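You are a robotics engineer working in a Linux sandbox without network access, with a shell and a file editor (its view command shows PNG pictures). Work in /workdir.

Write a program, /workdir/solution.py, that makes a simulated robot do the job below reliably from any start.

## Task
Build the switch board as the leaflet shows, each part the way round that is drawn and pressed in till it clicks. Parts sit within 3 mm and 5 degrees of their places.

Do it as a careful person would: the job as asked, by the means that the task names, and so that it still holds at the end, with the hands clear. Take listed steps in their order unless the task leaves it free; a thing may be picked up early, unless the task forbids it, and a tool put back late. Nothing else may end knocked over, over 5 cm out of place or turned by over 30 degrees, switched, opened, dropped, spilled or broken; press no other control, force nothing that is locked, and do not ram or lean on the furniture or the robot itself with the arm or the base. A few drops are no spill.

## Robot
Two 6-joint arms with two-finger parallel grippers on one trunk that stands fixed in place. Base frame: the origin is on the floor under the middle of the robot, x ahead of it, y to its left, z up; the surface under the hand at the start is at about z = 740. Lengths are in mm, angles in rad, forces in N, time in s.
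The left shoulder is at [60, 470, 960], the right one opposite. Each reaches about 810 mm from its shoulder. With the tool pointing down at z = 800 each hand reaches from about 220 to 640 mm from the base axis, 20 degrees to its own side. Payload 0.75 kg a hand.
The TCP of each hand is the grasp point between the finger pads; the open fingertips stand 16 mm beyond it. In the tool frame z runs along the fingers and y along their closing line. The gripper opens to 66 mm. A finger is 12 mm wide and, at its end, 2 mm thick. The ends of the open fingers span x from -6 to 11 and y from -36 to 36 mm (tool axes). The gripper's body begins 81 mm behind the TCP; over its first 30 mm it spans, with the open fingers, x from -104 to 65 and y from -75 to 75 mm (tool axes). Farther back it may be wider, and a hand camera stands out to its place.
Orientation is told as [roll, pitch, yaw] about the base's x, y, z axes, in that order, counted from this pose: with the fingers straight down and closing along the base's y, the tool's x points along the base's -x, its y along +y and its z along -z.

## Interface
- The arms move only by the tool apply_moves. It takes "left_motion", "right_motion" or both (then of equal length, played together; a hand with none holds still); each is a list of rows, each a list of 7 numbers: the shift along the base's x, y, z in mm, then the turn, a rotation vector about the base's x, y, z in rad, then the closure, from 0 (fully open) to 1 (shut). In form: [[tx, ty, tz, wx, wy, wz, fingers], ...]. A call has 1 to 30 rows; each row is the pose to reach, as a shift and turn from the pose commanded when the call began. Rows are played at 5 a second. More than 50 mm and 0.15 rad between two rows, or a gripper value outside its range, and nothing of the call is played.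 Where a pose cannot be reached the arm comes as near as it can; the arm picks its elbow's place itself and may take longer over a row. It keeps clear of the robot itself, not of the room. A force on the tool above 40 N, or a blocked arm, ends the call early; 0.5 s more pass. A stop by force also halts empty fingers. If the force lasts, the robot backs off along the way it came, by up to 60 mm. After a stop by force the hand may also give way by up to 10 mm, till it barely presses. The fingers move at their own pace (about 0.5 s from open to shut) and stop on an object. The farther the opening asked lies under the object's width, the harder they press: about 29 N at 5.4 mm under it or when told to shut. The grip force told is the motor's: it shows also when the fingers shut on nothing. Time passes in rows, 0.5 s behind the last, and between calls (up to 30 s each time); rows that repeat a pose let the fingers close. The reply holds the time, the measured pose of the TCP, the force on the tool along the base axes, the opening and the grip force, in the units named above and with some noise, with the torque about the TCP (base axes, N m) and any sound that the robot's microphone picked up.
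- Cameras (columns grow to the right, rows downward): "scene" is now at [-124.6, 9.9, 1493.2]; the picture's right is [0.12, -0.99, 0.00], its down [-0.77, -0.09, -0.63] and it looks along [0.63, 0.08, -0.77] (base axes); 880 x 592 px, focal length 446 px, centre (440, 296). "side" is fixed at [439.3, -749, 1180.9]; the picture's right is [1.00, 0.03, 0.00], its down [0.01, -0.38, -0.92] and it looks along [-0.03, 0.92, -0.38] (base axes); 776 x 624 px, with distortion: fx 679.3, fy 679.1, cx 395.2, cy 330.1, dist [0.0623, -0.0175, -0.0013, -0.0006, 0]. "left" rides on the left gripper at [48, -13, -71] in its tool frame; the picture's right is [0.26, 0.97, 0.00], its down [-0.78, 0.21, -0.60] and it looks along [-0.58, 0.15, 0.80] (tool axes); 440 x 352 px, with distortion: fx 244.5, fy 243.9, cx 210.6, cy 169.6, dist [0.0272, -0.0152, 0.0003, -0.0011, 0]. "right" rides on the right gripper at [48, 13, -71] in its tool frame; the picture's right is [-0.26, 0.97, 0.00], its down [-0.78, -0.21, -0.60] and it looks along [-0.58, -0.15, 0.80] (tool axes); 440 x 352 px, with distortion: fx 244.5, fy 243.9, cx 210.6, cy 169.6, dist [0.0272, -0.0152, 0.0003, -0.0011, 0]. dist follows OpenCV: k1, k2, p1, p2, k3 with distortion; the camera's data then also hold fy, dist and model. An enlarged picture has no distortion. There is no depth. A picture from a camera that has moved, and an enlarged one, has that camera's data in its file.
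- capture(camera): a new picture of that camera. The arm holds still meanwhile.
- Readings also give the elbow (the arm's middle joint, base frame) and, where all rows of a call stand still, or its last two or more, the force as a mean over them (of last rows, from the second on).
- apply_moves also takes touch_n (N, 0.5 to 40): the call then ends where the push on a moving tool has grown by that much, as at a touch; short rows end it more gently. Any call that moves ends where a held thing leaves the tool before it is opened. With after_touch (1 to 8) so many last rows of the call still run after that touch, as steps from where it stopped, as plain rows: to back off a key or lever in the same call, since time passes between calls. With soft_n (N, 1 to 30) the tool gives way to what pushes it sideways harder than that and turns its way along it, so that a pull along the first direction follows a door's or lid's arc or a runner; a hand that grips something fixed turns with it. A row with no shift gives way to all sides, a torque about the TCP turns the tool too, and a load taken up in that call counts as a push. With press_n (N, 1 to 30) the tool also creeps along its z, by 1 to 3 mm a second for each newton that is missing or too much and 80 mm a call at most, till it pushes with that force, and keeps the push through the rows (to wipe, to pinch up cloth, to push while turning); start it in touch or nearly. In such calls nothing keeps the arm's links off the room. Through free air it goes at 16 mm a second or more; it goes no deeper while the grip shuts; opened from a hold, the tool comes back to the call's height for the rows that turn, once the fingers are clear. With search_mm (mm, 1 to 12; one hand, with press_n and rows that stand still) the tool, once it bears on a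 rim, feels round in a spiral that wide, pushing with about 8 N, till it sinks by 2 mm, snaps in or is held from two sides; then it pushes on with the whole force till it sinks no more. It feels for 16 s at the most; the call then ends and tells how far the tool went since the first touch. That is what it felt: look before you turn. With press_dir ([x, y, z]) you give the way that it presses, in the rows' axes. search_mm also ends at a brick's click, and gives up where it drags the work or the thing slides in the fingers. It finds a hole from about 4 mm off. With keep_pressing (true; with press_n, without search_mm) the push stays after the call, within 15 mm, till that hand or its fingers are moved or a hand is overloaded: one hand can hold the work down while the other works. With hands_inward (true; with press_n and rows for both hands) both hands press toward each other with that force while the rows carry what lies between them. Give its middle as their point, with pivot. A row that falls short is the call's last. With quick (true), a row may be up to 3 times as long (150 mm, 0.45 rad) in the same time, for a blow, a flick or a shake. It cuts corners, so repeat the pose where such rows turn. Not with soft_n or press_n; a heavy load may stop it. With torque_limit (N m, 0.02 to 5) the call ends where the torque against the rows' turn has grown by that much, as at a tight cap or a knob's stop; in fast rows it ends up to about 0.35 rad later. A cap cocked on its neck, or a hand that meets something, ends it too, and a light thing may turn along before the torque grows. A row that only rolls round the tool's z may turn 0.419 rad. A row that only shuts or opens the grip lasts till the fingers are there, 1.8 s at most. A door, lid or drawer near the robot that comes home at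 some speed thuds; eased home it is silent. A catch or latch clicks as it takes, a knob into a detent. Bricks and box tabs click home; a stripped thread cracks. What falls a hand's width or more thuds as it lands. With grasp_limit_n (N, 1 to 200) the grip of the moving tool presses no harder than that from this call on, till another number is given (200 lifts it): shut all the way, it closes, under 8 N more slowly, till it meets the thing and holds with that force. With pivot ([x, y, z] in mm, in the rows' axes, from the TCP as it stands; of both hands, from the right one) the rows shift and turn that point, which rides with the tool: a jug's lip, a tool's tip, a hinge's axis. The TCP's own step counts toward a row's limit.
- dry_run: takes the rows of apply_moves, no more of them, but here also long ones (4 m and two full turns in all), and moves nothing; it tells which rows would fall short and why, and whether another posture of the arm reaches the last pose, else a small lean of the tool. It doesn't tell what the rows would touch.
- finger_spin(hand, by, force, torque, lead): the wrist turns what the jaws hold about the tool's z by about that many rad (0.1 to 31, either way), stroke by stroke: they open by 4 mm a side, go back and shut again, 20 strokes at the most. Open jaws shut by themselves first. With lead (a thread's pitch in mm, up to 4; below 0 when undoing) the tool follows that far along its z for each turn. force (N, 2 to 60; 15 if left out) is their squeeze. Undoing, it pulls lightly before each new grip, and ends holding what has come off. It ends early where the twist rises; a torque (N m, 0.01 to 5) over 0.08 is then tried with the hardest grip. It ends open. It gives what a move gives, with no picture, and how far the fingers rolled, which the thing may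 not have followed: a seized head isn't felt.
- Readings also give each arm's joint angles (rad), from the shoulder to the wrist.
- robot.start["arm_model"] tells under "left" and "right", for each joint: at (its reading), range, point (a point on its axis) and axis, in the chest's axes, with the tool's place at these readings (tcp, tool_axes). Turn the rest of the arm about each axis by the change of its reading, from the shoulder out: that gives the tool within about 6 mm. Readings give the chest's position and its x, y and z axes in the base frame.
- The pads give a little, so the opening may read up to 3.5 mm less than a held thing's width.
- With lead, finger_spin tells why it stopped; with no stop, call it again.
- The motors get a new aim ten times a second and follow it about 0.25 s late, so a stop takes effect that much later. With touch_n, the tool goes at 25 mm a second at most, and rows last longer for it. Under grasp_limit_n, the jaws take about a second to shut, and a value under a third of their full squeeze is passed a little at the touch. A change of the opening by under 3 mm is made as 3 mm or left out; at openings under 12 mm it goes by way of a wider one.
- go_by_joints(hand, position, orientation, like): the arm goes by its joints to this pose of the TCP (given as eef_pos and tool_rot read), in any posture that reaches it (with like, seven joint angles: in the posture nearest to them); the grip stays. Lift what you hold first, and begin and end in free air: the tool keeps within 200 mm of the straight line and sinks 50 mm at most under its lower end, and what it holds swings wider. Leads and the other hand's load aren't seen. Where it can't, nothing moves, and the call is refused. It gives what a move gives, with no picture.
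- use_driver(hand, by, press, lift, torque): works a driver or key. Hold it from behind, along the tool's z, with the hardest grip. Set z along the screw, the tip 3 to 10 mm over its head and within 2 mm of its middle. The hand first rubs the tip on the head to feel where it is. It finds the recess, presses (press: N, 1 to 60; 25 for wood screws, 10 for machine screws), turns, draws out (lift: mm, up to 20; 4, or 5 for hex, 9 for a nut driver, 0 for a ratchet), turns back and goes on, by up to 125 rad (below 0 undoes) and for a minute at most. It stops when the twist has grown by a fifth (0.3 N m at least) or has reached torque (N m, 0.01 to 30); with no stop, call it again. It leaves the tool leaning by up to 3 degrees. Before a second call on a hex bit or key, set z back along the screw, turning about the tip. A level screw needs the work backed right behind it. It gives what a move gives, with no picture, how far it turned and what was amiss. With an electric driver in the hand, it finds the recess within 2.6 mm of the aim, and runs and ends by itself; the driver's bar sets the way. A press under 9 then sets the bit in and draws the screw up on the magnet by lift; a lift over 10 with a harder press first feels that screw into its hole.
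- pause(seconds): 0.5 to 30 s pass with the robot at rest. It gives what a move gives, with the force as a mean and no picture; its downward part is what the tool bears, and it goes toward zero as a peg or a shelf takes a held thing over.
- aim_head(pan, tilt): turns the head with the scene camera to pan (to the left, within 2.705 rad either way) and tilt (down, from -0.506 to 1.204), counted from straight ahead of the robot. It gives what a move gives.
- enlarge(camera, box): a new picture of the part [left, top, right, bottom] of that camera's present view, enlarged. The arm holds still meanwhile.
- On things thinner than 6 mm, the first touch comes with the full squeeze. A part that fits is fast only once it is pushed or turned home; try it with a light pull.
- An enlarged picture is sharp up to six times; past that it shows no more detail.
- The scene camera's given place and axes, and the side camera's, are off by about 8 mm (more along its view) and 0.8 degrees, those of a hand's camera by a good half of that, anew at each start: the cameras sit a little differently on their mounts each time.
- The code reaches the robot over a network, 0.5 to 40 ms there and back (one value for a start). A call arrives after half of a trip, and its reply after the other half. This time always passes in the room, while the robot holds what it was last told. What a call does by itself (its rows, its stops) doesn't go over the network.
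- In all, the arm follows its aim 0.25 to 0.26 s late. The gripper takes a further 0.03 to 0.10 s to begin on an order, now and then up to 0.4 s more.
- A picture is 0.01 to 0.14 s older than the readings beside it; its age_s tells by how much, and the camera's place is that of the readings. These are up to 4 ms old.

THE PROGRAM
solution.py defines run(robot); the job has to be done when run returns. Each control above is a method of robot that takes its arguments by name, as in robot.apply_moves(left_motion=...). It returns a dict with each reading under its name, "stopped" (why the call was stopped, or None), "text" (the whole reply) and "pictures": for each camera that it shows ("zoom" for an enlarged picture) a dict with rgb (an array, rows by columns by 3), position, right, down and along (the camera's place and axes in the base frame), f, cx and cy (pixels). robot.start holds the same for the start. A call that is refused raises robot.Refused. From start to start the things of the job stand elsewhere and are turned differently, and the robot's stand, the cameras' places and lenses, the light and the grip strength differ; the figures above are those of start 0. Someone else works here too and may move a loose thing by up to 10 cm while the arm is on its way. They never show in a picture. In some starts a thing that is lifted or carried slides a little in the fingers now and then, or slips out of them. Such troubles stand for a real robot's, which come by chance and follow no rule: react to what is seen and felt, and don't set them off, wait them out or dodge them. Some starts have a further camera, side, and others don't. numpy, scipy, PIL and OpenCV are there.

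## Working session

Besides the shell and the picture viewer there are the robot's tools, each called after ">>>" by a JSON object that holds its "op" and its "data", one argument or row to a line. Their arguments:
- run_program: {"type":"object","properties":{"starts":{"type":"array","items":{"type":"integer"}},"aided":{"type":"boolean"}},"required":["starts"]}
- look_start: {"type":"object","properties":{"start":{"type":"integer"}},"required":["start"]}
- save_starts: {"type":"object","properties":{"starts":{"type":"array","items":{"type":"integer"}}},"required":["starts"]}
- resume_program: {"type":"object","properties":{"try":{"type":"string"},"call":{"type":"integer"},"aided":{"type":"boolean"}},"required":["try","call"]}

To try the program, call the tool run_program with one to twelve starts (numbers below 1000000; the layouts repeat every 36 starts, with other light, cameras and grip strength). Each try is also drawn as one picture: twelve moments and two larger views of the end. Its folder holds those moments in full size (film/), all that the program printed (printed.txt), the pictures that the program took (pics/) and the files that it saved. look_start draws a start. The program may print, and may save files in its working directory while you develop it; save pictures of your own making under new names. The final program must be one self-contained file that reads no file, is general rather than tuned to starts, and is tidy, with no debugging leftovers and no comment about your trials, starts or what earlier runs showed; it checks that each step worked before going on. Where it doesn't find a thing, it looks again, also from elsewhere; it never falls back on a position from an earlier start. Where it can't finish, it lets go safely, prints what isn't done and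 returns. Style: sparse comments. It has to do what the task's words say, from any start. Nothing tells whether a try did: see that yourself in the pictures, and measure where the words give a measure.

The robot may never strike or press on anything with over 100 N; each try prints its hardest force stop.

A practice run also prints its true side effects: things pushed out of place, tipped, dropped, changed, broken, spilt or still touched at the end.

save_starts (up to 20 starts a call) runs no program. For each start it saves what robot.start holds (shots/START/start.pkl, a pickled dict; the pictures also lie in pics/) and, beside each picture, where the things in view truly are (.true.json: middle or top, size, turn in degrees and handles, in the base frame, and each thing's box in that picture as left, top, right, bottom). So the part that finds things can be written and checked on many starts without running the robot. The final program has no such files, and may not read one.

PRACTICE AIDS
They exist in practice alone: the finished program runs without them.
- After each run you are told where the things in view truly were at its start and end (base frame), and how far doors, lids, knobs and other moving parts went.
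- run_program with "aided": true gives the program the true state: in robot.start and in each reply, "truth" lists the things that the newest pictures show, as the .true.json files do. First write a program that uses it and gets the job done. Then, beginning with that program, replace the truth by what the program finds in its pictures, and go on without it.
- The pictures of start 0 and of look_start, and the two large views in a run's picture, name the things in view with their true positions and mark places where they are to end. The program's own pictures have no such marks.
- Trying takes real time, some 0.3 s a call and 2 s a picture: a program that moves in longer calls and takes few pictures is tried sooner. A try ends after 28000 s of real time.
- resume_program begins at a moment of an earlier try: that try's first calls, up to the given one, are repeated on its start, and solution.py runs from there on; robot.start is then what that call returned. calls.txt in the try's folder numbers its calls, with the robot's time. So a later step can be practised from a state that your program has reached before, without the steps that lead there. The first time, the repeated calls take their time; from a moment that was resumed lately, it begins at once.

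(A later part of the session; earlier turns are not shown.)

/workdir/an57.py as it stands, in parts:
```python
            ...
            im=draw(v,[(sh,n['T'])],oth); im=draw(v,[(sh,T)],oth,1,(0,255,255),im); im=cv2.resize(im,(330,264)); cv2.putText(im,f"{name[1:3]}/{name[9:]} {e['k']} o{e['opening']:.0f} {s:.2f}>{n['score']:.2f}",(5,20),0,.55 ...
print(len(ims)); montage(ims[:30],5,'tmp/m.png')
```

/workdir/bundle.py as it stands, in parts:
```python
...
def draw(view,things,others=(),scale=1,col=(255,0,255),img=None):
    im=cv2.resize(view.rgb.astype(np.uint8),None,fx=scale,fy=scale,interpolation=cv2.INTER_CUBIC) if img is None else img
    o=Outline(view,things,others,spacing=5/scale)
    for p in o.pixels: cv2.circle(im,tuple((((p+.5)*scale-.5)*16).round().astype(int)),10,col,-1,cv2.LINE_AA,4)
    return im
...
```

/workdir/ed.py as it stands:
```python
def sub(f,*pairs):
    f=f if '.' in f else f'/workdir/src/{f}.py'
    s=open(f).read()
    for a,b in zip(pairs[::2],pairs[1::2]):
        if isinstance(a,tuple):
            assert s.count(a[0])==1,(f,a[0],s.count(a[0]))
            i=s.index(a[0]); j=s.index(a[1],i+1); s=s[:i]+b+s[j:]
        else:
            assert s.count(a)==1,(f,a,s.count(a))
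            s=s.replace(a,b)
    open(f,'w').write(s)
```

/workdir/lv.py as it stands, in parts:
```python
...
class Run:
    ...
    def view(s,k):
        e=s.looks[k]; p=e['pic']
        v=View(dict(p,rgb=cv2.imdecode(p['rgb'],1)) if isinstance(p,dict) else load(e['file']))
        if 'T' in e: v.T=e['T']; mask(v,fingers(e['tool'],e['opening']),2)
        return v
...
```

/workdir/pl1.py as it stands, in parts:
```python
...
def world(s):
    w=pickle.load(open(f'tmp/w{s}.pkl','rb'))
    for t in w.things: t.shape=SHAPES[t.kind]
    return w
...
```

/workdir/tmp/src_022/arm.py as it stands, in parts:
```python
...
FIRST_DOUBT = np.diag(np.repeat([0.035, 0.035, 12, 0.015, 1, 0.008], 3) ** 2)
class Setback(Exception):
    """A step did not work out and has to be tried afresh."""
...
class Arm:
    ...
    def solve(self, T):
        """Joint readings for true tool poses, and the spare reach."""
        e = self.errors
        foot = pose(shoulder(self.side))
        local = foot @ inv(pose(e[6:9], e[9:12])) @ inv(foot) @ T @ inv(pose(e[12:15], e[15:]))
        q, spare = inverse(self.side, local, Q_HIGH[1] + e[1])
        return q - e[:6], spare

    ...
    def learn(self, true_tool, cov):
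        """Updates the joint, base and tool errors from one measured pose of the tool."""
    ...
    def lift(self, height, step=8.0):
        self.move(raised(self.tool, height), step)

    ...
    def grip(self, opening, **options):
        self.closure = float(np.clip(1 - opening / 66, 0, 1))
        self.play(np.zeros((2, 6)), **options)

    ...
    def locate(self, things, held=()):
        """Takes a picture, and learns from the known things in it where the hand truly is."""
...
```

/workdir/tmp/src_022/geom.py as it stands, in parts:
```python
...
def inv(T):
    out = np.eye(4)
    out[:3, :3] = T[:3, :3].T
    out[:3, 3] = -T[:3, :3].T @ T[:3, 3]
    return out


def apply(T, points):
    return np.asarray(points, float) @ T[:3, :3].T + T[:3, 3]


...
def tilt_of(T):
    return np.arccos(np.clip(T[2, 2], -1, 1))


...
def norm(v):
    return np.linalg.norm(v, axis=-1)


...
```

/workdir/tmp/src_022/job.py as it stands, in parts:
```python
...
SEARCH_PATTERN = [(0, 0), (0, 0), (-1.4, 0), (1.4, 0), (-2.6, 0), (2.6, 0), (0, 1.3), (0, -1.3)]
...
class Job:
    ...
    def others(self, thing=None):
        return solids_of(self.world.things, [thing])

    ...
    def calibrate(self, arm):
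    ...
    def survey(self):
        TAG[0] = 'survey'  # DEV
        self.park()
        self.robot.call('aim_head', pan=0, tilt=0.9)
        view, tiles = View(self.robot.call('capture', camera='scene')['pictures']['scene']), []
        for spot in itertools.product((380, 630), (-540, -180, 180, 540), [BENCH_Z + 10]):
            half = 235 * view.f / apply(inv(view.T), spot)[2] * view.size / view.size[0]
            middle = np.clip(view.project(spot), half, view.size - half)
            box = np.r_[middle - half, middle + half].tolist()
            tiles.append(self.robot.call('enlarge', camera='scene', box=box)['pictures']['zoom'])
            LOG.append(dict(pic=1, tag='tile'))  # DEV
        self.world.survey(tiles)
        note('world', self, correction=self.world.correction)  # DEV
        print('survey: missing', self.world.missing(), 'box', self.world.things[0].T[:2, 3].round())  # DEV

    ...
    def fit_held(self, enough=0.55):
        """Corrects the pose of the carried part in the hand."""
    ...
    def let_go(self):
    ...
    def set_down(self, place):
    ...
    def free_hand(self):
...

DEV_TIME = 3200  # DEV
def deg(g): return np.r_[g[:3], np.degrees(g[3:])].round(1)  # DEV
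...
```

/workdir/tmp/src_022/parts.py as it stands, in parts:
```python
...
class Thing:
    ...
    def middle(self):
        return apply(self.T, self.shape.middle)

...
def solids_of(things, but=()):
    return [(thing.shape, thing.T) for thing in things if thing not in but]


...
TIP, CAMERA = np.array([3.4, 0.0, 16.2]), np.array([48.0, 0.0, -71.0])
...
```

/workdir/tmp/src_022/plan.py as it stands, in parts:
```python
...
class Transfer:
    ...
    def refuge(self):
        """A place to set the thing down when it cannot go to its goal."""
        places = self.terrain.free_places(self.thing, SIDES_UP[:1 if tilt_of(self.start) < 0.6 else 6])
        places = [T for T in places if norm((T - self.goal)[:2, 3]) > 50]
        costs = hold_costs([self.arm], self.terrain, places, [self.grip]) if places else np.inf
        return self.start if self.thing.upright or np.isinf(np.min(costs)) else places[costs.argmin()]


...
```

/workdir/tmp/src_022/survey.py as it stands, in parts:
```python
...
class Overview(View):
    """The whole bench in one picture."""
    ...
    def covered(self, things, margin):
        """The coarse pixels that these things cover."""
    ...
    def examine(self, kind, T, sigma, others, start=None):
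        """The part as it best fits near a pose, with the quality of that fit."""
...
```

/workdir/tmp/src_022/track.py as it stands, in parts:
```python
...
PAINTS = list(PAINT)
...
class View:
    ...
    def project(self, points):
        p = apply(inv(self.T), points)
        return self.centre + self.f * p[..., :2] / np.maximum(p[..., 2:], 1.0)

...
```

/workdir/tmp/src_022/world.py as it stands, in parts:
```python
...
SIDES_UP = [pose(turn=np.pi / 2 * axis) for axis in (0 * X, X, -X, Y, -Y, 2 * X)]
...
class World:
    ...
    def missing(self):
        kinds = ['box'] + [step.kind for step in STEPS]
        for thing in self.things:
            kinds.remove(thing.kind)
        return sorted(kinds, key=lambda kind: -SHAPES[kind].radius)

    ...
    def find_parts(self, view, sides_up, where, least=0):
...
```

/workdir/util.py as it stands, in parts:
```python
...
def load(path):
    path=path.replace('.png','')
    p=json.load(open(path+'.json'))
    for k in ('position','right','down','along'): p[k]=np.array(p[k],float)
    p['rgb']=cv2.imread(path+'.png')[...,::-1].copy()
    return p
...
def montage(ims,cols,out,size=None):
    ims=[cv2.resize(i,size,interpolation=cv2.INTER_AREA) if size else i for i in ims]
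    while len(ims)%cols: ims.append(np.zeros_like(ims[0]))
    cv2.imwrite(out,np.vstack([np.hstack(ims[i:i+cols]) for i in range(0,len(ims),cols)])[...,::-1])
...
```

```bash
cd /workdir && export OMP_NUM_THREADS=1 OPENBLAS_NUM_THREADS=1; cat > e1.py <<'EOF'
from ed import sub
sub('plan',("def blindness(shape, grip):","def sameness"),
'''def blindness(shape, grip):
    """How badly the hand's camera sees a held part: a small one only from above, or a large one only edge-on."""
    eye = apply(grip.tool, CAMERA)
    if shape.radius > 60:
        return 5 * np.exp(-(eye[2] / 30) ** 2)
    beside = np.maximum(np.abs(eye[:2]) - shape.high[:2], 0)
    return np.exp(-5 * norm(beside) / max(eye[2] - shape.high[2], 1))


''')
sub('arm',
"for doubt, least in ((self.doubt, 0.3), (self.doubt + 0.1 * FIRST_DOUBT, 0.45)):",
"for doubt, least, points in ((self.doubt, 0.3, 40), (self.doubt + 0.1 * FIRST_DOUBT, 0.47, 200)):",
"            if fit.score > least and fit.count > 60 and miss @ np.linalg.solve(spread + 4 * fit.cov, miss) < 30:",
"            likely = miss @ np.linalg.solve(spread + 4 * fit.cov, miss) < 30 or fit.score * (fit.count > 600) > 0.6\n"
"            if fit.score > least and fit.score * fit.count > points and likely:")
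EOF
python3 e1.py; cat > an58.py <<'EOF'
from lv import *
ims=[]
for name in sys.argv[1:]:
    R=Run(name); seen=[]
    for e in R.looks:
        n=e['notes'].get('world')
        if not n: continue
        th=[Thing(a,T) for a,T,f in n['things'] if not f]; th=[t for t in th if not t.upright and not any(k==t.kind and norm(m-t.middle)<6 for k,m in seen)]
        if not th: continue
        v=Overview([load(R.looks[j]['file']) for j in range(e['k']-7,e['k']+1)],n['correction'])
        for t in th:
            seen.append((t.kind,t.middle)); h=200 if t.large else 65; c=np.maximum(v.project(t.middle).astype(int)-h,0); u=copy.copy(v); u.rgb=v.rgb[c[1]:c[1]+2*h,c[0]:c[0]+2*h]; u.centre=v.centre-c; u.size=np.array(u.rgb.shape[1::-1]); u.hidden=np.zeros(u.rgb.shape[:2],np.uint8)
            im=cv2.resize(draw(u,[(t.shape,t.T)],[],2),(260,260)); cv2.putText(im,f"{name[9:]} {e['k']} {t.kind} {v.examine(t.kind,t.T,(1,1,1,.02,.02,.02),[]).quality:.2f}",(3,15),0,.5,(255,255,0),1); cv2.putText(im,f"{t.middle.round()} {np.degrees(tilt_of(t.T)):.0f}",(3,255),0,.5,(255,255,0),1); ims.append(im)
montage(ims,6,'tmp/m.png')
EOF
python3 an58.py 021_start38 021_start41 021_start42 021_start44
```

```text
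(no output)
```

View /workdir/tmp/m.png

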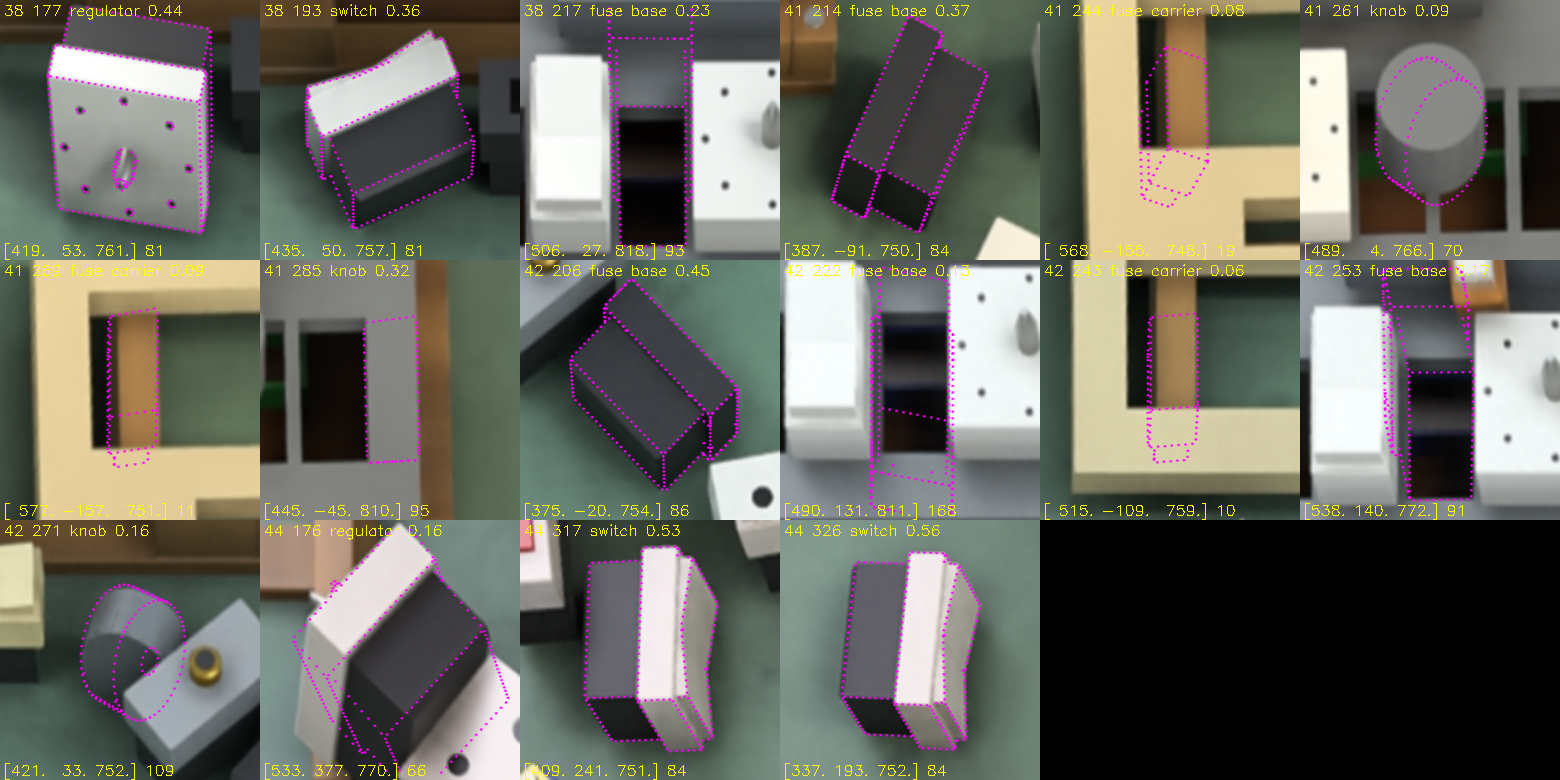

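```bash
cd /workdir && export OMP_NUM_THREADS=1 OPENBLAS_NUM_THREADS=1; cat > e1.py <<'EOF'
from ed import sub
sub('survey',
"        explained[v, u] += (paint == 0) | (self.like[paint, v, u] > 0.2)\n",
"        in_shadow = (paint == PAINTS.index('wood')) & (self.small[v, u].mean(1) < 60)\n"
"        explained[v, u] += (paint == 0) | (self.like[paint, v, u] > 0.2) | in_shadow\n")
sub('world',
"        self.correction, self.scenery, self.mirages = np.eye(4), 0, []\n",
"        self.correction, self.scenery, self.former, self.mirages = np.eye(4), 0, [], []\n",
"        self.find_parts(view, SIDES_UP[:1] if first else SIDES_UP, changed)\n",
"        changed |= view.covered(solids_of(thing for thing in self.former if thing.kind in self.missing()), 2)\n"
"        self.find_parts(view, SIDES_UP[:1] if first else SIDES_UP, changed)\n",
"            self.scenery = view.small * ~view.covered(solids_of(self.things), 2)[..., None]\n",
"            self.scenery, self.former = view.small, [copy.copy(thing) for thing in self.things]\n")
sub('arm',
"        self.errors, self.doubt, self.parked = np.zeros(18), FIRST_DOUBT, False\n",
"        self.parked = False\n        self.unlearn()\n",
"    def learn(self, true_tool, cov):",
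"    def unlearn(self):\n        self.errors, self.doubt = np.zeros(18), FIRST_DOUBT\n\n    def learn(self, true_tool, cov):")
sub('parts',"self.thing, self.tries, self.failed_grips, self.presses = None, 0, (), ()","self.thing, self.tries, self.setbacks, self.failed_grips, self.presses = None, 0, 0, (), ()")
sub('job',
"        return arm.locate(self.others())\n",
"        unsure = [thing] if thing.large and not thing.upright else []\n"
"        return arm.locate(solids_of(self.world.things, unsure), solids_of(unsure))\n",
"        if score < 0.2:\n            raise Setback(f'the {carry.thing.kind} does not show",
"        if score < min(enough, 0.2):\n            raise Setback(f'the {carry.thing.kind} does not show",
"        for along, across in SEARCH_PATTERN:\n","        for tap, (along, across) in enumerate(SEARCH_PATTERN):\n",
"            self.fit_held(0.25 if arrived else 0.45)\n","            self.fit_held(0 if arrived else 0.4)\n",
"            if centred and highest < max(step.entry - 1.5, low + 1.5):","            if centred and highest < max(step.entry - 1.5, low + 1.5 + 0.3 * tap * arrived):",
'''            self.world.fitted.append(thing)

    def unclicked''','''            self.world.fitted.append(thing)
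        elif step.presses and len(step.presses) % 3 == 0:
            raise Setback(f'the {step.kind} does not click')

    def unclicked''',
("    def free_hand(self):","    def recover"),
'''    def free_hand(self):
        for _ in range(3):
            carry = self.carry
            if carry and carry.arm.opening > 5:
                try:
                    carry.arm.lift(20)
                    carry.goal = carry.refuge()
                    self.set_down(carry.goal)
                except Setback as setback:
                    print(setback)
                    carry.held = carry.gripped = inv(carry.grip.tool)
        if self.carry:
            self.let_go()

''',
"                self.upset = True\n\n    def leave",
'''                self.upset = True
                step.setbacks += 1
                for arm in self.arms * (step.setbacks % 3 == 0):
                    arm.suspect = True

    def leave''',
'''            if not arm.errors.any():
                self.calibrate(arm)
''','''            if arm.suspect:
                self.calibrate(arm)
''',
"        for spot in spots:\n","        arm.unlearn()\n        for spot in spots:\n",
"                arm.locate(self.others())\n\n","                arm.locate(self.others())\n        arm.suspect = not arm.errors.any()\n\n")
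sub('arm',"        self.parked = False\n        self.unlearn()\n","        self.parked, self.suspect = False, True\n        self.unlearn()\n")
EOF
python3 e1.py; grep -h "^camera" -A1 runs/02[012]_*/printed.txt | grep -v '^--' | paste - - | awk '{print $3,$6,$7}' | sort -k2,2n | head -8;  grep -h "^camera" runs/02[012]_*/printed.txt | sort -k3,3n | head -8
```

```text
0.72 0.34 1317
0.55 0.4 1387
0.53 0.47 1069
0.42 0.49 1090
0.53 0.49 1137
0.51 0.51 1440
0.55 0.51 1441
0.59 0.51 1187
camera left 0.42
camera left 0.49
camera left 0.49
camera right 0.49
camera left 0.5
camera right 0.5
camera right 0.5
camera left 0.51
```

```bash
cd /workdir && export OMP_NUM_THREADS=1 OPENBLAS_NUM_THREADS=1; sed -n '70,100p' fake.py; sed -i 's/DEV_TIME = 3200/DEV_TIME = 3600/' src/job.py; sh mk.sh; (python3 fake.py 5 1 > tmp/f5.txt 2>&1 &) ; python3 fake.py 10 1 > tmp/f10.txt 2>&1; grep -h "SETBACK\|Error\|not done\|HIT" tmp/f5.txt tmp/f10.txt | sort | uniq -c
```

```text
            if s.hook and s.hook(s,k): return s.reply('heard: thud','the held thing left the tool')
        s.t+=.5; return s.reply(text)
    touch=None
if __name__=='__main__':
    import os; r=Fake(int(sys.argv[1])); run,TAG=(lambda m:(m.run,m.TAG))(__import__('solution' if sys.argv[2:] else 'job')); os.chdir('tmp'); run(r); print(r.t)
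      4 SETBACK the fingers missed the earth link
      1 SETBACK the neutral link has shifted too far in the fingers
      2 not done: [] 0
```

```bash
cd /workdir && rm -rf tmp/src_023 && cp -r src tmp/src_023
```

```text
(no output)
```

>>> {"op": "run_program", "data": {
  "starts": [82,85,86,66,67,96,70,68]
}}

```text
start 82: the program ran to its end; ended at 3090 s after 1930 calls; force stops 1, the hardest at 40 N; side effects: none; picture: runs/023_start82/film.png
truly, at the start (base frame, mm): neutral link middle [399.0, -162.0, 751.0], turned 83.0 degrees; earth link middle [444.0, -94.0, 751.0], turned 79.0 degrees; grid frame middle [577.0, 430.0, 756.0], turned -178.0 degrees; three-pin outlet middle [680.0, 190.0, 754.0], turned -95.0 degrees; three-pin outlet middle [479.0, -182.0, 754.0], turned -107.0 degrees; fan regulator middle [408.0, 350.0, 759.0], turned -140.0 degrees; light switch middle [585.0, 210.0, 756.0], turned -24.0 degrees; light switch middle [425.0, 176.0, 756.0], turned 90.0 degrees; light switch middle [463.0, -3.0, 756.0], turned -24.0 degrees; light switch middle [486.0, 208.0, 756.0], turned 55.0 degrees; light switch middle [501.0, -265.0, 756.0], turned -162.0 degrees; light switch middle [414.0, -349.0, 756.0], turned 150.0 degrees; fuse base middle [386.0, -17.0, 754.0], turned -18.0 degrees; neon indicator middle [415.0, 232.0, 754.0], turned 8.0 degrees; bell push middle [399.0, -265.0, 756.0], turned -120.0 degrees; aerial outlet middle [387.0, -82.0, 757.0], turned 81.0 degrees
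truly, at the end (base frame, mm): neutral link middle [606.0, 85.0, 761.0], turned -90.0 degrees; earth link middle [606.0, -5.0, 761.0], turned 90.0 degrees; grid frame middle [606.0, 40.0, 797.0], turned -90.0 degrees; three-pin outlet middle [651.0, 40.0, 793.0], turned -90.0 degrees; three-pin outlet middle [650.0, 107.0, 793.0], turned -90.0 degrees; fan regulator middle [561.0, 39.0, 798.0], turned 90.0 degrees; light switch middle [561.0, -39.0, 795.0], turned -90.0 degrees; light switch middle [651.0, 73.0, 795.0], turned 89.0 degrees; light switch middle [560.0, 118.0, 795.0], turned -90.0 degrees; light switch middle [561.0, 96.0, 795.0], turned -90.0 degrees; light switch middle [651.0, 6.0, 795.0], turned -89.0 degrees; light switch middle [561.0, 6.0, 795.0], turned -90.0 degrees; fuse base middle [651.0, -17.0, 793.0], turned -91.0 degrees; neon indicator middle [651.0, -39.0, 793.0], turned -89.0 degrees; bell push middle [561.0, 73.0, 795.0], turned 90.0 degrees; aerial outlet middle [561.0, -17.0, 795.0], turned 90.0 degrees
                                                                                                                                                                                                                                                                                                                                                                                                                                                                                                                                                                                                                                                                                                                                                                                                                                                                                                                                                                                                                                                                                                                                                                                                                                                                                                                                                                                            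                                                                                                                                                                                                                                                                                                                                                                                                                                                                                                                                                                                                                                                                                                                                                                                                                                                                                                                                                                                                                                                                                                                                                                
MB 558 cpu 497 t 3090.4
not done: [] 0

start 85: the program ran to its end; ended at 2690 s after 1688 calls; force stops 0; side effects: none; picture: runs/023_start85/film.png
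truly, at the start (base frame, mm): neutral link middle [384.0, -323.0, 751.0], turned -89.0 degrees; earth link middle [459.0, 159.0, 751.0], turned 31.0 degrees; grid frame middle [630.0, 325.0, 758.0], turned -90.0 degrees; three-pin outlet middle [387.0, 85.0, 754.0], turned -122.0 degrees; three-pin outlet middle [405.0, -158.0, 754.0], turned -147.0 degrees; fan regulator middle [451.0, -23.0, 759.0], turned 104.0 degrees; light switch middle [583.0, 492.0, 756.0], turned -131.0 degrees; light switch middle [599.0, 174.0, 756.0], turned 117.0 degrees; light switch middle [508.0, 386.0, 756.0], turned -95.0 degrees; light switch middle [497.0, -168.0, 756.0], turned 47.0 degrees; light switch middle [466.0, -93.0, 756.0], turned -75.0 degrees; light switch middle [401.0, -240.0, 756.0], turned -157.0 degrees; fuse base middle [367.0, -24.0, 754.0], turned -118.0 degrees; neon indicator middle [478.0, 248.0, 754.0], turned -32.0 degrees; bell push middle [475.0, -244.0, 756.0], turned -171.0 degrees; aerial outlet middle [390.0, 255.0, 757.0], turned 51.0 degrees
truly, at the end (base frame, mm): neutral link middle [605.0, 85.0, 761.0], turned 91.0 degrees; earth link middle [605.0, -5.0, 761.0], turned -90.0 degrees; grid frame middle [605.0, 40.0, 797.0], turned -90.0 degrees; three-pin outlet middle [650.0, 40.0, 793.0], turned -89.0 degrees; three-pin outlet middle [650.0, 108.0, 793.0], turned -90.0 degrees; fan regulator middle [560.0, 40.0, 798.0], turned 90.0 degrees; light switch middle [650.0, 74.0, 795.0], turned -89.0 degrees; light switch middle [560.0, 118.0, 795.0], turned 90.0 degrees; light switch middle [560.0, 96.0, 795.0], turned 90.0 degrees; light switch middle [560.0, 6.0, 795.0], turned 90.0 degrees; light switch middle [561.0, -39.0, 795.0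], turned -90.0 degrees; light switch middle [650.0, 6.0, 795.0], turned 90.0 degrees; fuse base middle [650.0, -16.0, 793.0], turned 90.0 degrees; neon indicator middle [651.0, -39.0, 793.0], turned -90.0 degrees; bell push middle [560.0, 73.0, 795.0], turned -89.0 degrees; aerial outlet middle [560.0, -17.0, 795.0], turned -90.0 degrees
                                                                                                                                                                                                                                                                                                                                                                                                                                                                                                                                                                                                                                                                                                                                                                                                                                                                                                                                                                                                                                                                                                                                                                                                                                                                                                                                                                                                                                                                                                                                                                                                                                                                                                                                                                                                                                                                                                                                                                                                                                                                                                                                           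                                                                                                                                                                                                                                                                                                                                                                                                                 
MB 555 cpu 396 t 2689.8
not done: [] 0

start 86: the program ran to its end; ended at 3446 s after 2358 calls; force stops 1, the hardest at 40 N; side effects: none; picture: runs/023_start86/film.png
truly, at the start (base frame, mm): neutral link middle [427.0, -25.0, 751.0], turned -77.0 degrees; earth link middle [442.0, 370.0, 751.0], turned 146.0 degrees; grid frame middle [629.0, 366.0, 758.0], turned 100.0 degrees; three-pin outlet middle [452.0, 133.0, 754.0], turned 43.0 degrees; three-pin outlet middle [439.0, -110.0, 754.0], turned -79.0 degrees; fan regulator middle [466.0, 259.0, 759.0], turned -19.0 degrees; light switch middle [488.0, 430.0, 756.0], turned 163.0 degrees; light switch middle [378.0, 140.0, 756.0], turned 8.0 degrees; light switch middle [402.0, 213.0, 756.0], turned 158.0 degrees; light switch middle [384.0, 4.0, 756.0], turned -176.0 degrees; light switch middle [397.0, -263.0, 756.0], turned -164.0 degrees; light switch middle [472.0, -171.0, 756.0], turned 60.0 degrees; fuse base middle [462.0, 47.0, 754.0], turned -156.0 degrees; neon indicator middle [430.0, 530.0, 754.0], turned -80.0 degrees; bell push middle [408.0, -162.0, 756.0], turned -89.0 degrees; aerial outlet middle [496.0, -54.0, 757.0], turned 90.0 degrees
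truly, at the end (base frame, mm): neutral link middle [605.0, 135.0, 761.0], turned -90.0 degrees; earth link middle [605.0, 45.0, 761.0], turned 90.0 degrees; grid frame middle [605.0, 90.0, 797.0], turned -90.0 degrees; three-pin outlet middle [650.0, 90.0, 793.0], turned -90.0 degrees; three-pin outlet middle [650.0, 158.0, 793.0], turned -90.0 degrees; fan regulator middle [560.0, 90.0, 798.0], turned -90.0 degrees; light switch middle [650.0, 56.0, 795.0], turned -90.0 degrees; light switch middle [560.0, 169.0, 795.0], turned 90.0 degrees; light switch middle [650.0, 124.0, 795.0], turned 90.0 degrees; light switch middle [560.0, 146.0, 795.0], turned -90.0 degrees; light switch middle [560.0, 56.0, 795.0], turned 90.0 degrees; light switch middle [560.0, 11.0, 795.0], turned 90.0 degrees; fuse base middle [650.0, 34.0, 794.0], turned -90.0 degrees; neon indicator middle [650.0, 11.0, 793.0], turned 90.0 degrees; bell push middle [560.0, 124.0, 795.0], turned -90.0 degrees; aerial outlet middle [560.0, 34.0, 795.0], turned 90.0 degrees
                                                                                                                                                                                                                                                                                                                                                                                                                                                                                                                                                                                                                                                                                                                                                                                                                                                                                                                                                                                                                                                                                                                                                                                                                                                                                                                                                                                            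                                                                                                                                                                                                                                                                                                                                                                                                                                                                                                                                                                                                                                                                                                                                                                                                                                                                                                                                                                                                                                                                                                                                 
MB 559 cpu 565 t 3446.0
not done: ['fuse carrier', 'knob', 'cover'] 1

start 66: the program ran to its end; ended at 2896 s after 1856 calls; force stops 0; side effects: none; picture: runs/023_start66/film.png
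truly, at the start (base frame, mm): neutral link middle [453.0, 88.0, 751.0], turned -109.0 degrees; earth link middle [652.0, 262.0, 751.0], turned -94.0 degrees; grid frame middle [687.0, 423.0, 758.0], turned 14.0 degrees; three-pin outlet middle [430.0, 249.0, 754.0], turned -62.0 degrees; three-pin outlet middle [408.0, -111.0, 754.0], turned 142.0 degrees; fan regulator middle [488.0, 450.0, 759.0], turned 151.0 degrees; light switch middle [492.0, 268.0, 756.0], turned 178.0 degrees; light switch middle [491.0, -51.0, 756.0], turned 43.0 degrees; light switch middle [388.0, 376.0, 756.0], turned -10.0 degrees; light switch middle [571.0, -50.0, 756.0], turned -1.0 degrees; light switch middle [489.0, -304.0, 756.0], turned 31.0 degrees; light switch middle [416.0, -298.0, 756.0], turned 85.0 degrees; fuse base middle [478.0, 0.0, 754.0], turned -87.0 degrees; neon indicator middle [484.0, 533.0, 754.0], turned 98.0 degrees; bell push middle [489.0, -140.0, 756.0], turned 92.0 degrees; aerial outlet middle [383.0, 2.0, 757.0], turned -150.0 degrees
truly, at the end (base frame, mm): neutral link middle [604.0, 136.0, 761.0], turned -90.0 degrees; earth link middle [604.0, 46.0, 761.0], turned -90.0 degrees; grid frame middle [604.0, 91.0, 797.0], turned -90.0 degrees; three-pin outlet middle [649.0, 91.0, 793.0], turned -90.0 degrees; three-pin outlet middle [649.0, 158.0, 793.0], turned -90.0 degrees; fan regulator middle [559.0, 90.0, 798.0], turned -90.0 degrees; light switch middle [649.0, 57.0, 795.0], turned -90.0 degrees; light switch middle [559.0, 147.0, 795.0], turned 90.0 degrees; light switch middle [649.0, 124.0, 795.0], turned -90.0 degrees; light switch middle [560.0, 12.0, 795.0], turned -90.0 degrees; light switch middle [559.0, 57.0, 795.0], turned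 -90.0 degrees; light switch middle [559.0, 169.0, 795.0], turned 90.0 degrees; fuse base middle [650.0, 35.0, 794.0], turned -90.0 degrees; neon indicator middle [654.0, 9.0, 806.0], turned 93.0 degrees; bell push middle [559.0, 124.0, 795.0], turned -90.0 degrees; aerial outlet middle [560.0, 34.0, 795.0], turned -90.0 degrees
                                                                                                                                                                                                                                                                                                                                                                                                                                                                                                                                                                                                                                                                                                                                                                                                                                                                                                                                                                                                                                                                                                                                                                                                                                                                                                                                                                                                                                                                                                                                                                                                                                                                                                                                                                                                                                                                                                                                                                                                                                                                                                                                                     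                                                                                                                                                                                                                                                                                                                                                                
MB 663 cpu 505 t 2895.7
not done: ['neon', 'fuse carrier', 'knob', 'cover'] 1

start 67: the program ran to its end; ended at 2882 s after 1996 calls; force stops 0; side effects: none; picture: runs/023_start67/film.png
truly, at the start (base frame, mm): neutral link middle [392.0, -315.0, 751.0], turned 179.0 degrees; earth link middle [437.0, 195.0, 751.0], turned 124.0 degrees; grid frame middle [632.0, 385.0, 758.0], turned -88.0 degrees; three-pin outlet middle [381.0, 366.0, 754.0], turned -94.0 degrees; three-pin outlet middle [437.0, 14.0, 754.0], turned -117.0 degrees; fan regulator middle [451.0, 365.0, 759.0], turned 91.0 degrees; light switch middle [506.0, 526.0, 756.0], turned -25.0 degrees; light switch middle [405.0, 140.0, 756.0], turned -89.0 degrees; light switch middle [511.0, 255.0, 756.0], turned 160.0 degrees; light switch middle [394.0, -138.0, 756.0], turned 4.0 degrees; light switch middle [472.0, -268.0, 756.0], turned 6.0 degrees; light switch middle [390.0, -274.0, 756.0], turned -90.0 degrees; fuse base middle [455.0, -144.0, 754.0], turned -64.0 degrees; neon indicator middle [449.0, 555.0, 754.0], turned 8.0 degrees; bell push middle [450.0, -204.0, 756.0], turned 147.0 degrees; aerial outlet middle [447.0, -75.0, 757.0], turned 137.0 degrees
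truly, at the end (base frame, mm): neutral link middle [606.0, 135.0, 761.0], turned 90.0 degrees; earth link middle [606.0, 45.0, 761.0], turned 90.0 degrees; grid frame middle [606.0, 90.0, 797.0], turned -90.0 degrees; three-pin outlet middle [651.0, 157.0, 793.0], turned -90.0 degrees; three-pin outlet middle [651.0, 90.0, 793.0], turned -90.0 degrees; fan regulator middle [561.0, 90.0, 798.0], turned -90.0 degrees; light switch middle [651.0, 56.0, 795.0], turned -90.0 degrees; light switch middle [561.0, 146.0, 795.0], turned 90.0 degrees; light switch middle [651.0, 123.0, 795.0], turned 90.0 degrees; light switch middle [561.0, 168.0, 795.0], turned 90.0 degrees; light switch middle [561.0, 56.0, 795.0], turned 90.0 degrees; light switch middle [561.0, 11.0, 795.0], turned 90.0 degrees; fuse base middle [651.0, 33.0, 793.0], turned 90.0 degrees; neon indicator middle [651.0, 11.0, 793.0], turned 90.0 degrees; bell push middle [561.0, 123.0, 795.0], turned 90.0 degrees; aerial outlet middle [561.0, 33.0, 795.0], turned 90.0 degrees
                                                                                                                                                                                                                                                                                                                                                                                                                                                                                                                                                                                                                                                                                                                                                                                                                                                                                                                                                                                                                                                                                                                                                                                                                                                                                                                                                                                                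                                                                                                                                                                                                                                                                                                                                                                                                                                                                                                                                                                                                                                                                                                                                                                                                                                                                                                                                                                                                                                                                                                                                                            
MB 670 cpu 357 t 2882.1
not done: [] 0

start 96: the program ran to its end; ended at 2968 s after 2027 calls; force stops 5, the hardest at 40 N; side effects: none; picture: runs/023_start96/film.png
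truly, at the start (base frame, mm): neutral link middle [489.0, -143.0, 751.0], turned 11.0 degrees; earth link middle [383.0, 596.0, 751.0], turned -65.0 degrees; grid frame middle [626.0, 430.0, 758.0], turned -91.0 degrees; three-pin outlet middle [417.0, 294.0, 754.0], turned 107.0 degrees; three-pin outlet middle [384.0, -49.0, 754.0], turned -165.0 degrees; fan regulator middle [440.0, 451.0, 759.0], turned -112.0 degrees; light switch middle [489.0, 575.0, 756.0], turned 160.0 degrees; light switch middle [468.0, 369.0, 756.0], turned 131.0 degrees; light switch middle [406.0, 71.0, 756.0], turned -13.0 degrees; light switch middle [384.0, 165.0, 756.0], turned -41.0 degrees; light switch middle [394.0, -191.0, 756.0], turned -119.0 degrees; light switch middle [466.0, -26.0, 756.0], turned 19.0 degrees; fuse base middle [469.0, 100.0, 754.0], turned -152.0 degrees; neon indicator middle [619.0, 566.0, 754.0], turned 106.0 degrees; bell push middle [460.0, -221.0, 756.0], turned -90.0 degrees; aerial outlet middle [360.0, 394.0, 757.0], turned -175.0 degrees
truly, at the end (base frame, mm): neutral link middle [605.0, 185.0, 761.0], turned -90.0 degrees; earth link middle [605.0, 95.0, 761.0], turned 90.0 degrees; grid frame middle [605.0, 140.0, 797.0], turned -90.0 degrees; three-pin outlet middle [650.0, 140.0, 793.0], turned -90.0 degrees; three-pin outlet middle [650.0, 208.0, 793.0], turned -90.0 degrees; fan regulator middle [560.0, 140.0, 798.0], turned -90.0 degrees; light switch middle [650.0, 174.0, 795.0], turned -89.0 degrees; light switch middle [560.0, 196.0, 795.0], turned -90.0 degrees; light switch middle [560.0, 219.0, 794.0], turned -90.0 degrees; light switch middle [650.0, 106.0, 795.0], turned -90.0 degrees; light switch middle [561.0,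 61.0, 796.0], turned 90.0 degrees; light switch middle [560.0, 106.0, 795.0], turned 90.0 degrees; fuse base middle [650.0, 84.0, 793.0], turned -90.0 degrees; neon indicator middle [650.0, 61.0, 793.0], turned 90.0 degrees; bell push middle [560.0, 173.0, 795.0], turned 90.0 degrees; aerial outlet middle [560.0, 83.0, 795.0], turned -90.0 degrees
                                                                                                                                                                                                                                                                                                                                                                                                                                                                                                                                                                                                                                                                                                                                                                                                                                                                                                                                                                                                                                                                                                                                                                                                                                                                                                                                                                                                                                                                                                                                                                                                                                                                                                                                                                                                                                                                                                                                                                                                                                                                                                                                 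                                                                                                                                                                                                                                                                                                                                                                                                           
MB 364 cpu 343 t 2967.6
not done: ['frame', 'cover'] 0

start 70: the program ran to its end; ended at 2129 s after 1359 calls; force stops 0; side effects: none; picture: runs/023_start70/film.png
truly, at the start (base frame, mm): neutral link middle [539.0, -167.0, 751.0], turned -1.0 degrees; earth link middle [460.0, 160.0, 751.0], turned -88.0 degrees; grid frame middle [742.0, 251.0, 754.0], turned 167.0 degrees; three-pin outlet middle [362.0, 110.0, 754.0], turned 41.0 degrees; three-pin outlet middle [358.0, -80.0, 754.0], turned -151.0 degrees; fan regulator middle [343.0, 326.0, 759.0], turned -66.0 degrees; light switch middle [323.0, 396.0, 756.0], turned -9.0 degrees; light switch middle [437.0, 91.0, 756.0], turned 160.0 degrees; light switch middle [468.0, 365.0, 756.0], turned 60.0 degrees; light switch middle [560.0, 118.0, 756.0], turned 88.0 degrees; light switch middle [417.0, -161.0, 756.0], turned -100.0 degrees; light switch middle [387.0, -234.0, 756.0], turned 61.0 degrees; fuse base middle [437.0, -79.0, 754.0], turned 161.0 degrees; neon indicator middle [409.0, 193.0, 754.0], turned -127.0 degrees; bell push middle [358.0, -330.0, 756.0], turned 141.0 degrees; aerial outlet middle [405.0, 260.0, 757.0], turned -61.0 degrees
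truly, at the end (base frame, mm): neutral link middle [555.0, 35.0, 761.0], turned 90.0 degrees; earth link middle [555.0, -55.0, 761.0], turned -90.0 degrees; grid frame middle [555.0, -10.0, 797.0], turned -90.0 degrees; three-pin outlet middle [600.0, 57.0, 793.0], turned -90.0 degrees; three-pin outlet middle [600.0, -11.0, 793.0], turned -90.0 degrees; fan regulator middle [510.0, -10.0, 798.0], turned 90.0 degrees; light switch middle [600.0, 23.0, 795.0], turned -91.0 degrees; light switch middle [509.0, -89.0, 795.0], turned 90.0 degrees; light switch middle [510.0, 46.0, 795.0], turned 90.0 degrees; light switch middle [510.0, 69.0, 795.0], turned 90.0 degrees; light switch middle [509.0, -44.0, 795.0], turned 90.0 degrees; light switch middle [599.0, -45.0, 795.0], turned -90.0 degrees; fuse base middle [599.0, -67.0, 793.0], turned 89.0 degrees; neon indicator middle [599.0, -90.0, 793.0], turned 90.0 degrees; bell push middle [510.0, 24.0, 795.0], turned 90.0 degrees; aerial outlet middle [509.0, -66.0, 795.0], turned 90.0 degrees
                                                                                                                                                                                                                                                                                                                                                                                                                                                                                                                                                                                                                                                                                                                                                                                                                                                                                                                                                                                                                                                                                                                                                                                                                                                                                                                                                                                           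                                                                                                                                                                                                                                                                                                                                                                                                                                                                                                                                                                                                                                                                                                                                                                                                                                                                                                                                                                                                                                                                                                                                                                 
MB 399 cpu 270 t 2128.6
not done: [] 0

start 68: the program ran to its end; ended at 1776 s after 1121 calls; force stops 0; side effects: none; picture: runs/023_start68/film.png
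truly, at the start (base frame, mm): neutral link middle [370.0, -374.0, 751.0], turned -154.0 degrees; earth link middle [327.0, 406.0, 751.0], turned -153.0 degrees; grid frame middle [578.0, 329.0, 758.0], turned -92.0 degrees; three-pin outlet middle [344.0, 168.0, 754.0], turned -135.0 degrees; three-pin outlet middle [353.0, -109.0, 754.0], turned -68.0 degrees; fan regulator middle [421.0, 468.0, 759.0], turned -127.0 degrees; light switch middle [619.0, 193.0, 756.0], turned -97.0 degrees; light switch middle [522.0, -110.0, 756.0], turned 97.0 degrees; light switch middle [428.0, 244.0, 756.0], turned -166.0 degrees; light switch middle [371.0, 97.0, 756.0], turned 120.0 degrees; light switch middle [441.0, -371.0, 756.0], turned -161.0 degrees; light switch middle [450.0, -116.0, 756.0], turned -159.0 degrees; fuse base middle [419.0, -39.0, 754.0], turned 25.0 degrees; neon indicator middle [335.0, 31.0, 754.0], turned -85.0 degrees; bell push middle [368.0, -207.0, 756.0], turned 34.0 degrees; aerial outlet middle [371.0, 355.0, 757.0], turned -80.0 degrees
truly, at the end (base frame, mm): neutral link middle [555.0, 85.0, 761.0], turned -90.0 degrees; earth link middle [555.0, -5.0, 761.0], turned 90.0 degrees; grid frame middle [555.0, 40.0, 797.0], turned -90.0 degrees; three-pin outlet middle [600.0, 40.0, 793.0], turned -90.0 degrees; three-pin outlet middle [600.0, 108.0, 793.0], turned -90.0 degrees; fan regulator middle [510.0, 40.0, 798.0], turned -90.0 degrees; light switch middle [600.0, 7.0, 795.0], turned -90.0 degrees; light switch middle [510.0, -38.0, 795.0], turned 90.0 degrees; light switch middle [510.0, 97.0, 795.0], turned 90.0 degrees; light switch middle [600.0, 74.0, 795.0], turned 90.0 degrees; light switch middle [510.0, 7.0, 795.0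], turned 90.0 degrees; light switch middle [510.0, 119.0, 795.0], turned 90.0 degrees; fuse base middle [600.0, -16.0, 793.0], turned -90.0 degrees; neon indicator middle [600.0, -38.0, 793.0], turned -90.0 degrees; bell push middle [510.0, 74.0, 795.0], turned 90.0 degrees; aerial outlet middle [510.0, -16.0, 795.0], turned 90.0 degrees
                                                                                                                                                                                                                                                                                                                                                                                                                                                                                                                                                                                                                                                                                                                                                                                                                                                                                                                                                                                                                                                                                                                                                                                                                                                                                                                                                                                                                                                                                                                                                                                                                                                                                                                                                                                                                                                                                                                                                                                                                                                                                                                                           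                                                                                                                                                                                                                                                                                                                                                                                                                 
MB 378 cpu 227 t 1775.8
not done: [] 0
```

```bash
cd /workdir; cat > odd.sh <<'EOF'
# sh odd.sh RUN starts... : brief without the plain carries
python3 brief.py "$@" | grep -v '^[0-9]* [a-z ]* [LR] w[0-9~]* t-*[0-9]* s[-0-9,]* \(stage\||z[-0-9.]* P[0-9]* snap[0-9]*\)$' | sed 's/SETBACK //g; s/stopped in row [0-9]* ([a-z]* hand): //g; s/the force on the tool passed its lim[a-z 0-9]*/FORCE /g; s/, /,/g' | cut -c1-${W:-330}
EOF
sh odd.sh 023 86 66 96
```

```text
== 66
204 earth link L w52 t-40 s94,15 |z6.4 (held 0.41 [-0.3,-0.0,3.8,0.0,16.1,1.0]) |z3.4 (held 0.46 [3.0,0.3,-3.9,0.3,-2.6,0.6]) |z4.5 (held 0.48 [1.0,-0.0,-0.2,-0.3,16.8,-0.5]) |z9.3 !the place is out of reach with this grip (held 0.55 [0.3,-0.3,-0.0,0.7,2.7,0.3])
328 earth link L w52 t-40 s90,14 (held 0.43 [0.7,0.3,1.7,-2.5,1.7,2.9]) (held 0.35 [0.2,0.1,-0.2,-0.4,2.7,0.4]) |z2.6 P44
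397 earth link L w52 t-40 s19,14 !lies [611.4 31.6 761.9 -0.1 -1.2 0.5] P40 snap15
511 outlet L w44 t55 s199,19 |z16.8 |z17.5 |z19.2 |z15.8 |z19.4 |z17.9 |z19.6 |z18.5 !the outlet does not go in
814 outlet L w44 t40 s38,37 |z16.4 pop |z14.4 !MEND frame P40 snap18 P40 snap18
1098 switch L w22 t55 s128,5 !the held thing left the tool; the com
1137 switch L w44 t135 s62,121 stage !lies [564.4 290.2 756.8 -17.9 -148.2 89.]
1164 switch L w44 t90 s40,165 stage !lies [559.6 288.6 760.5 -16.4 -143.8 95.] (held 0.59 [0.5,0.1,2.2,-0.6,8.4,0.1])
1216 switch L w44 t-40 s89,130 stage !lies [391.9 195.3 750.9 -84.9 35.2 -35.2]
1870 neon R w22~ t55 s56,-20 !the place is out of reach with this grip !no way [440. 50.9 740. 0. 0. 91.1] True !no grip takes the neon to its place !no way [440. 50.9 740. 0. 0. 91.2] True !no grip takes the neon to its place
1996 neon R w22~ t55 s53,-20 (held 0.51 [0.3,-0.1,0.7,-3.0,1.3,0.7]) !the place is out of reach with this grip
2060 neon R w22~ t55 s47,-20 (held 0.59 [0.1,-0.1,0.3,-2.9,0.0,-0.2]) !the place is out of reach with this grip (held 0.62 [0.8,0.0,0.6,-4.3,3.1,0.0])
2122 neon R w22~ t55 s45,-20 |z15.6 P55
2178 aerial outlet L w22 t55 s175,38 (held 0.5 [2.8,0.1,3.6,-0.2,3.0,-0.0]) |z11.5 P40 snap12
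2263 bell push R w22 t0 s58,61 stage (held 0.65 [-0.5,-0.0,4.1,0.2,0.8,0.1])
2381 neon R w22~ t-55 s19,-19 !lies [655.8 -0.5 792.8 22.7 0.9 0.5] !the fingers did not get round the neon
2461 neon R w22~ t-55 s18,-17 !lies [656.7 0.2 791.1 21.6 -0.3 0.2] (held 0.67 [1.2,0.3,0.2,2.9,2.4,0.7]) !the place is out of reach with this grip
2517 neon R w22~ t-55 s-0,-19 !lies [646. -13.3 793.9 0.9 -0.6 -1.]
2534 neon R w22~ t-55 s1,-19 !lies [656.2 -12.8 793.2 4.4 -10.6 -1.] pop !the fingers missed the neon !MEND frame P40 !MEND fuse base !no hand can press the fuse base !MEND frame P40 !MEND fuse base !no hand can press the fuse base !MEND fuse base !no hand can press the fuse base !MEND fuse base !no hand can press the fuse base 
== 86
198 earth link L w50~ t40 s234,15 |z1.9 P40 P40 snap21
441 outlet L w44 t55 s55,29 !the outlet is not where it was
464 outlet R w44 t-40 s145,60 stage !lies [429.1 -57.4 762. 83.4 1.6 2.6]
554 outlet L w44 t55 s57,30 |z18. |z14.3 P44 snap18
1444 neon L w22~ t55 s68,-3 (held 0.47 [-1.3,-0.1,0.2,2.9,-1.5,0.4]) |z18.1 |z14.2 |z13.1 P55 snap12
1813 fuse carrier L w14~ t55 s167,11 (held 0.45 [-1.2,0.0,-0.6,2.6,1.3,-0.6]) |z7.5 pop2.5 |z5. !MEND fuse base !no hand can press the fuse base !MEND fuse base !no hand can press the fuse base !MEND fuse base !no hand can press the fuse base !MEND fuse base !no hand can press the fuse base !MEND fuse base !no hand can press the
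== 96
117 neutral link L w14 t40 s45,22 (held 0.29 [0.4,-0.2,-0.4,0.2,-0.0,-0.3]) |z1.8 P30 snap18
198 earth link L w50~ t-30 s131,30 |z7.7 |z2.4 P40 snap21
941 switch R w22 t15 s142,74 stage !the switch is not where it was
1425 fuse carrier L w14 t48 s270,22 (held 0.24 [-1.0,-0.1,-0.0,0.0,0.1,-0.1]) |z2.8 P44 P48 snap12
1532 knob L w30 t40 s30,60 |z6.7 |z1.9 P30 snap15
1664 cover L w15 t-40 s59,38 |z13.9 P30
1732 cover L w15 t-30 s72,70 !lies [615.2 134. 822.4 0.5 -2. -179.4] |z13.7 pop |z20. |z17.2 (held 0.61 [-0.1,0.1,0.5,-0.6,-3.1,-0.2]) |z18.9 pop snap pop snap2.5 |z11.5 |z14.1 (held 0.6 [-0.1,-0.2,-0.3,0.6,-5.3,1.0]) |z20. |z18.7 !the cover does not go in (held 0.65 [0.1,0.2,1.1,3.0,1.0,0.8]) !MEND frame P30 snap12
1935 cover L w19 t-30 s212,55 |z17.6 |z18.3 |z18.8 |z15.8 |z15.6 |z14.8 |z11.3 |z21.2 !the cover does not go in pop P30 P30 !STOP FORCE P30 !the frame does not click P30 P40 P40 !the frame does not click P55 P48 !STOP FORCE P30 !the frame does not click P30 P48 P30 !the frame does not click P30 P55 P30 !the frame does not click 
```

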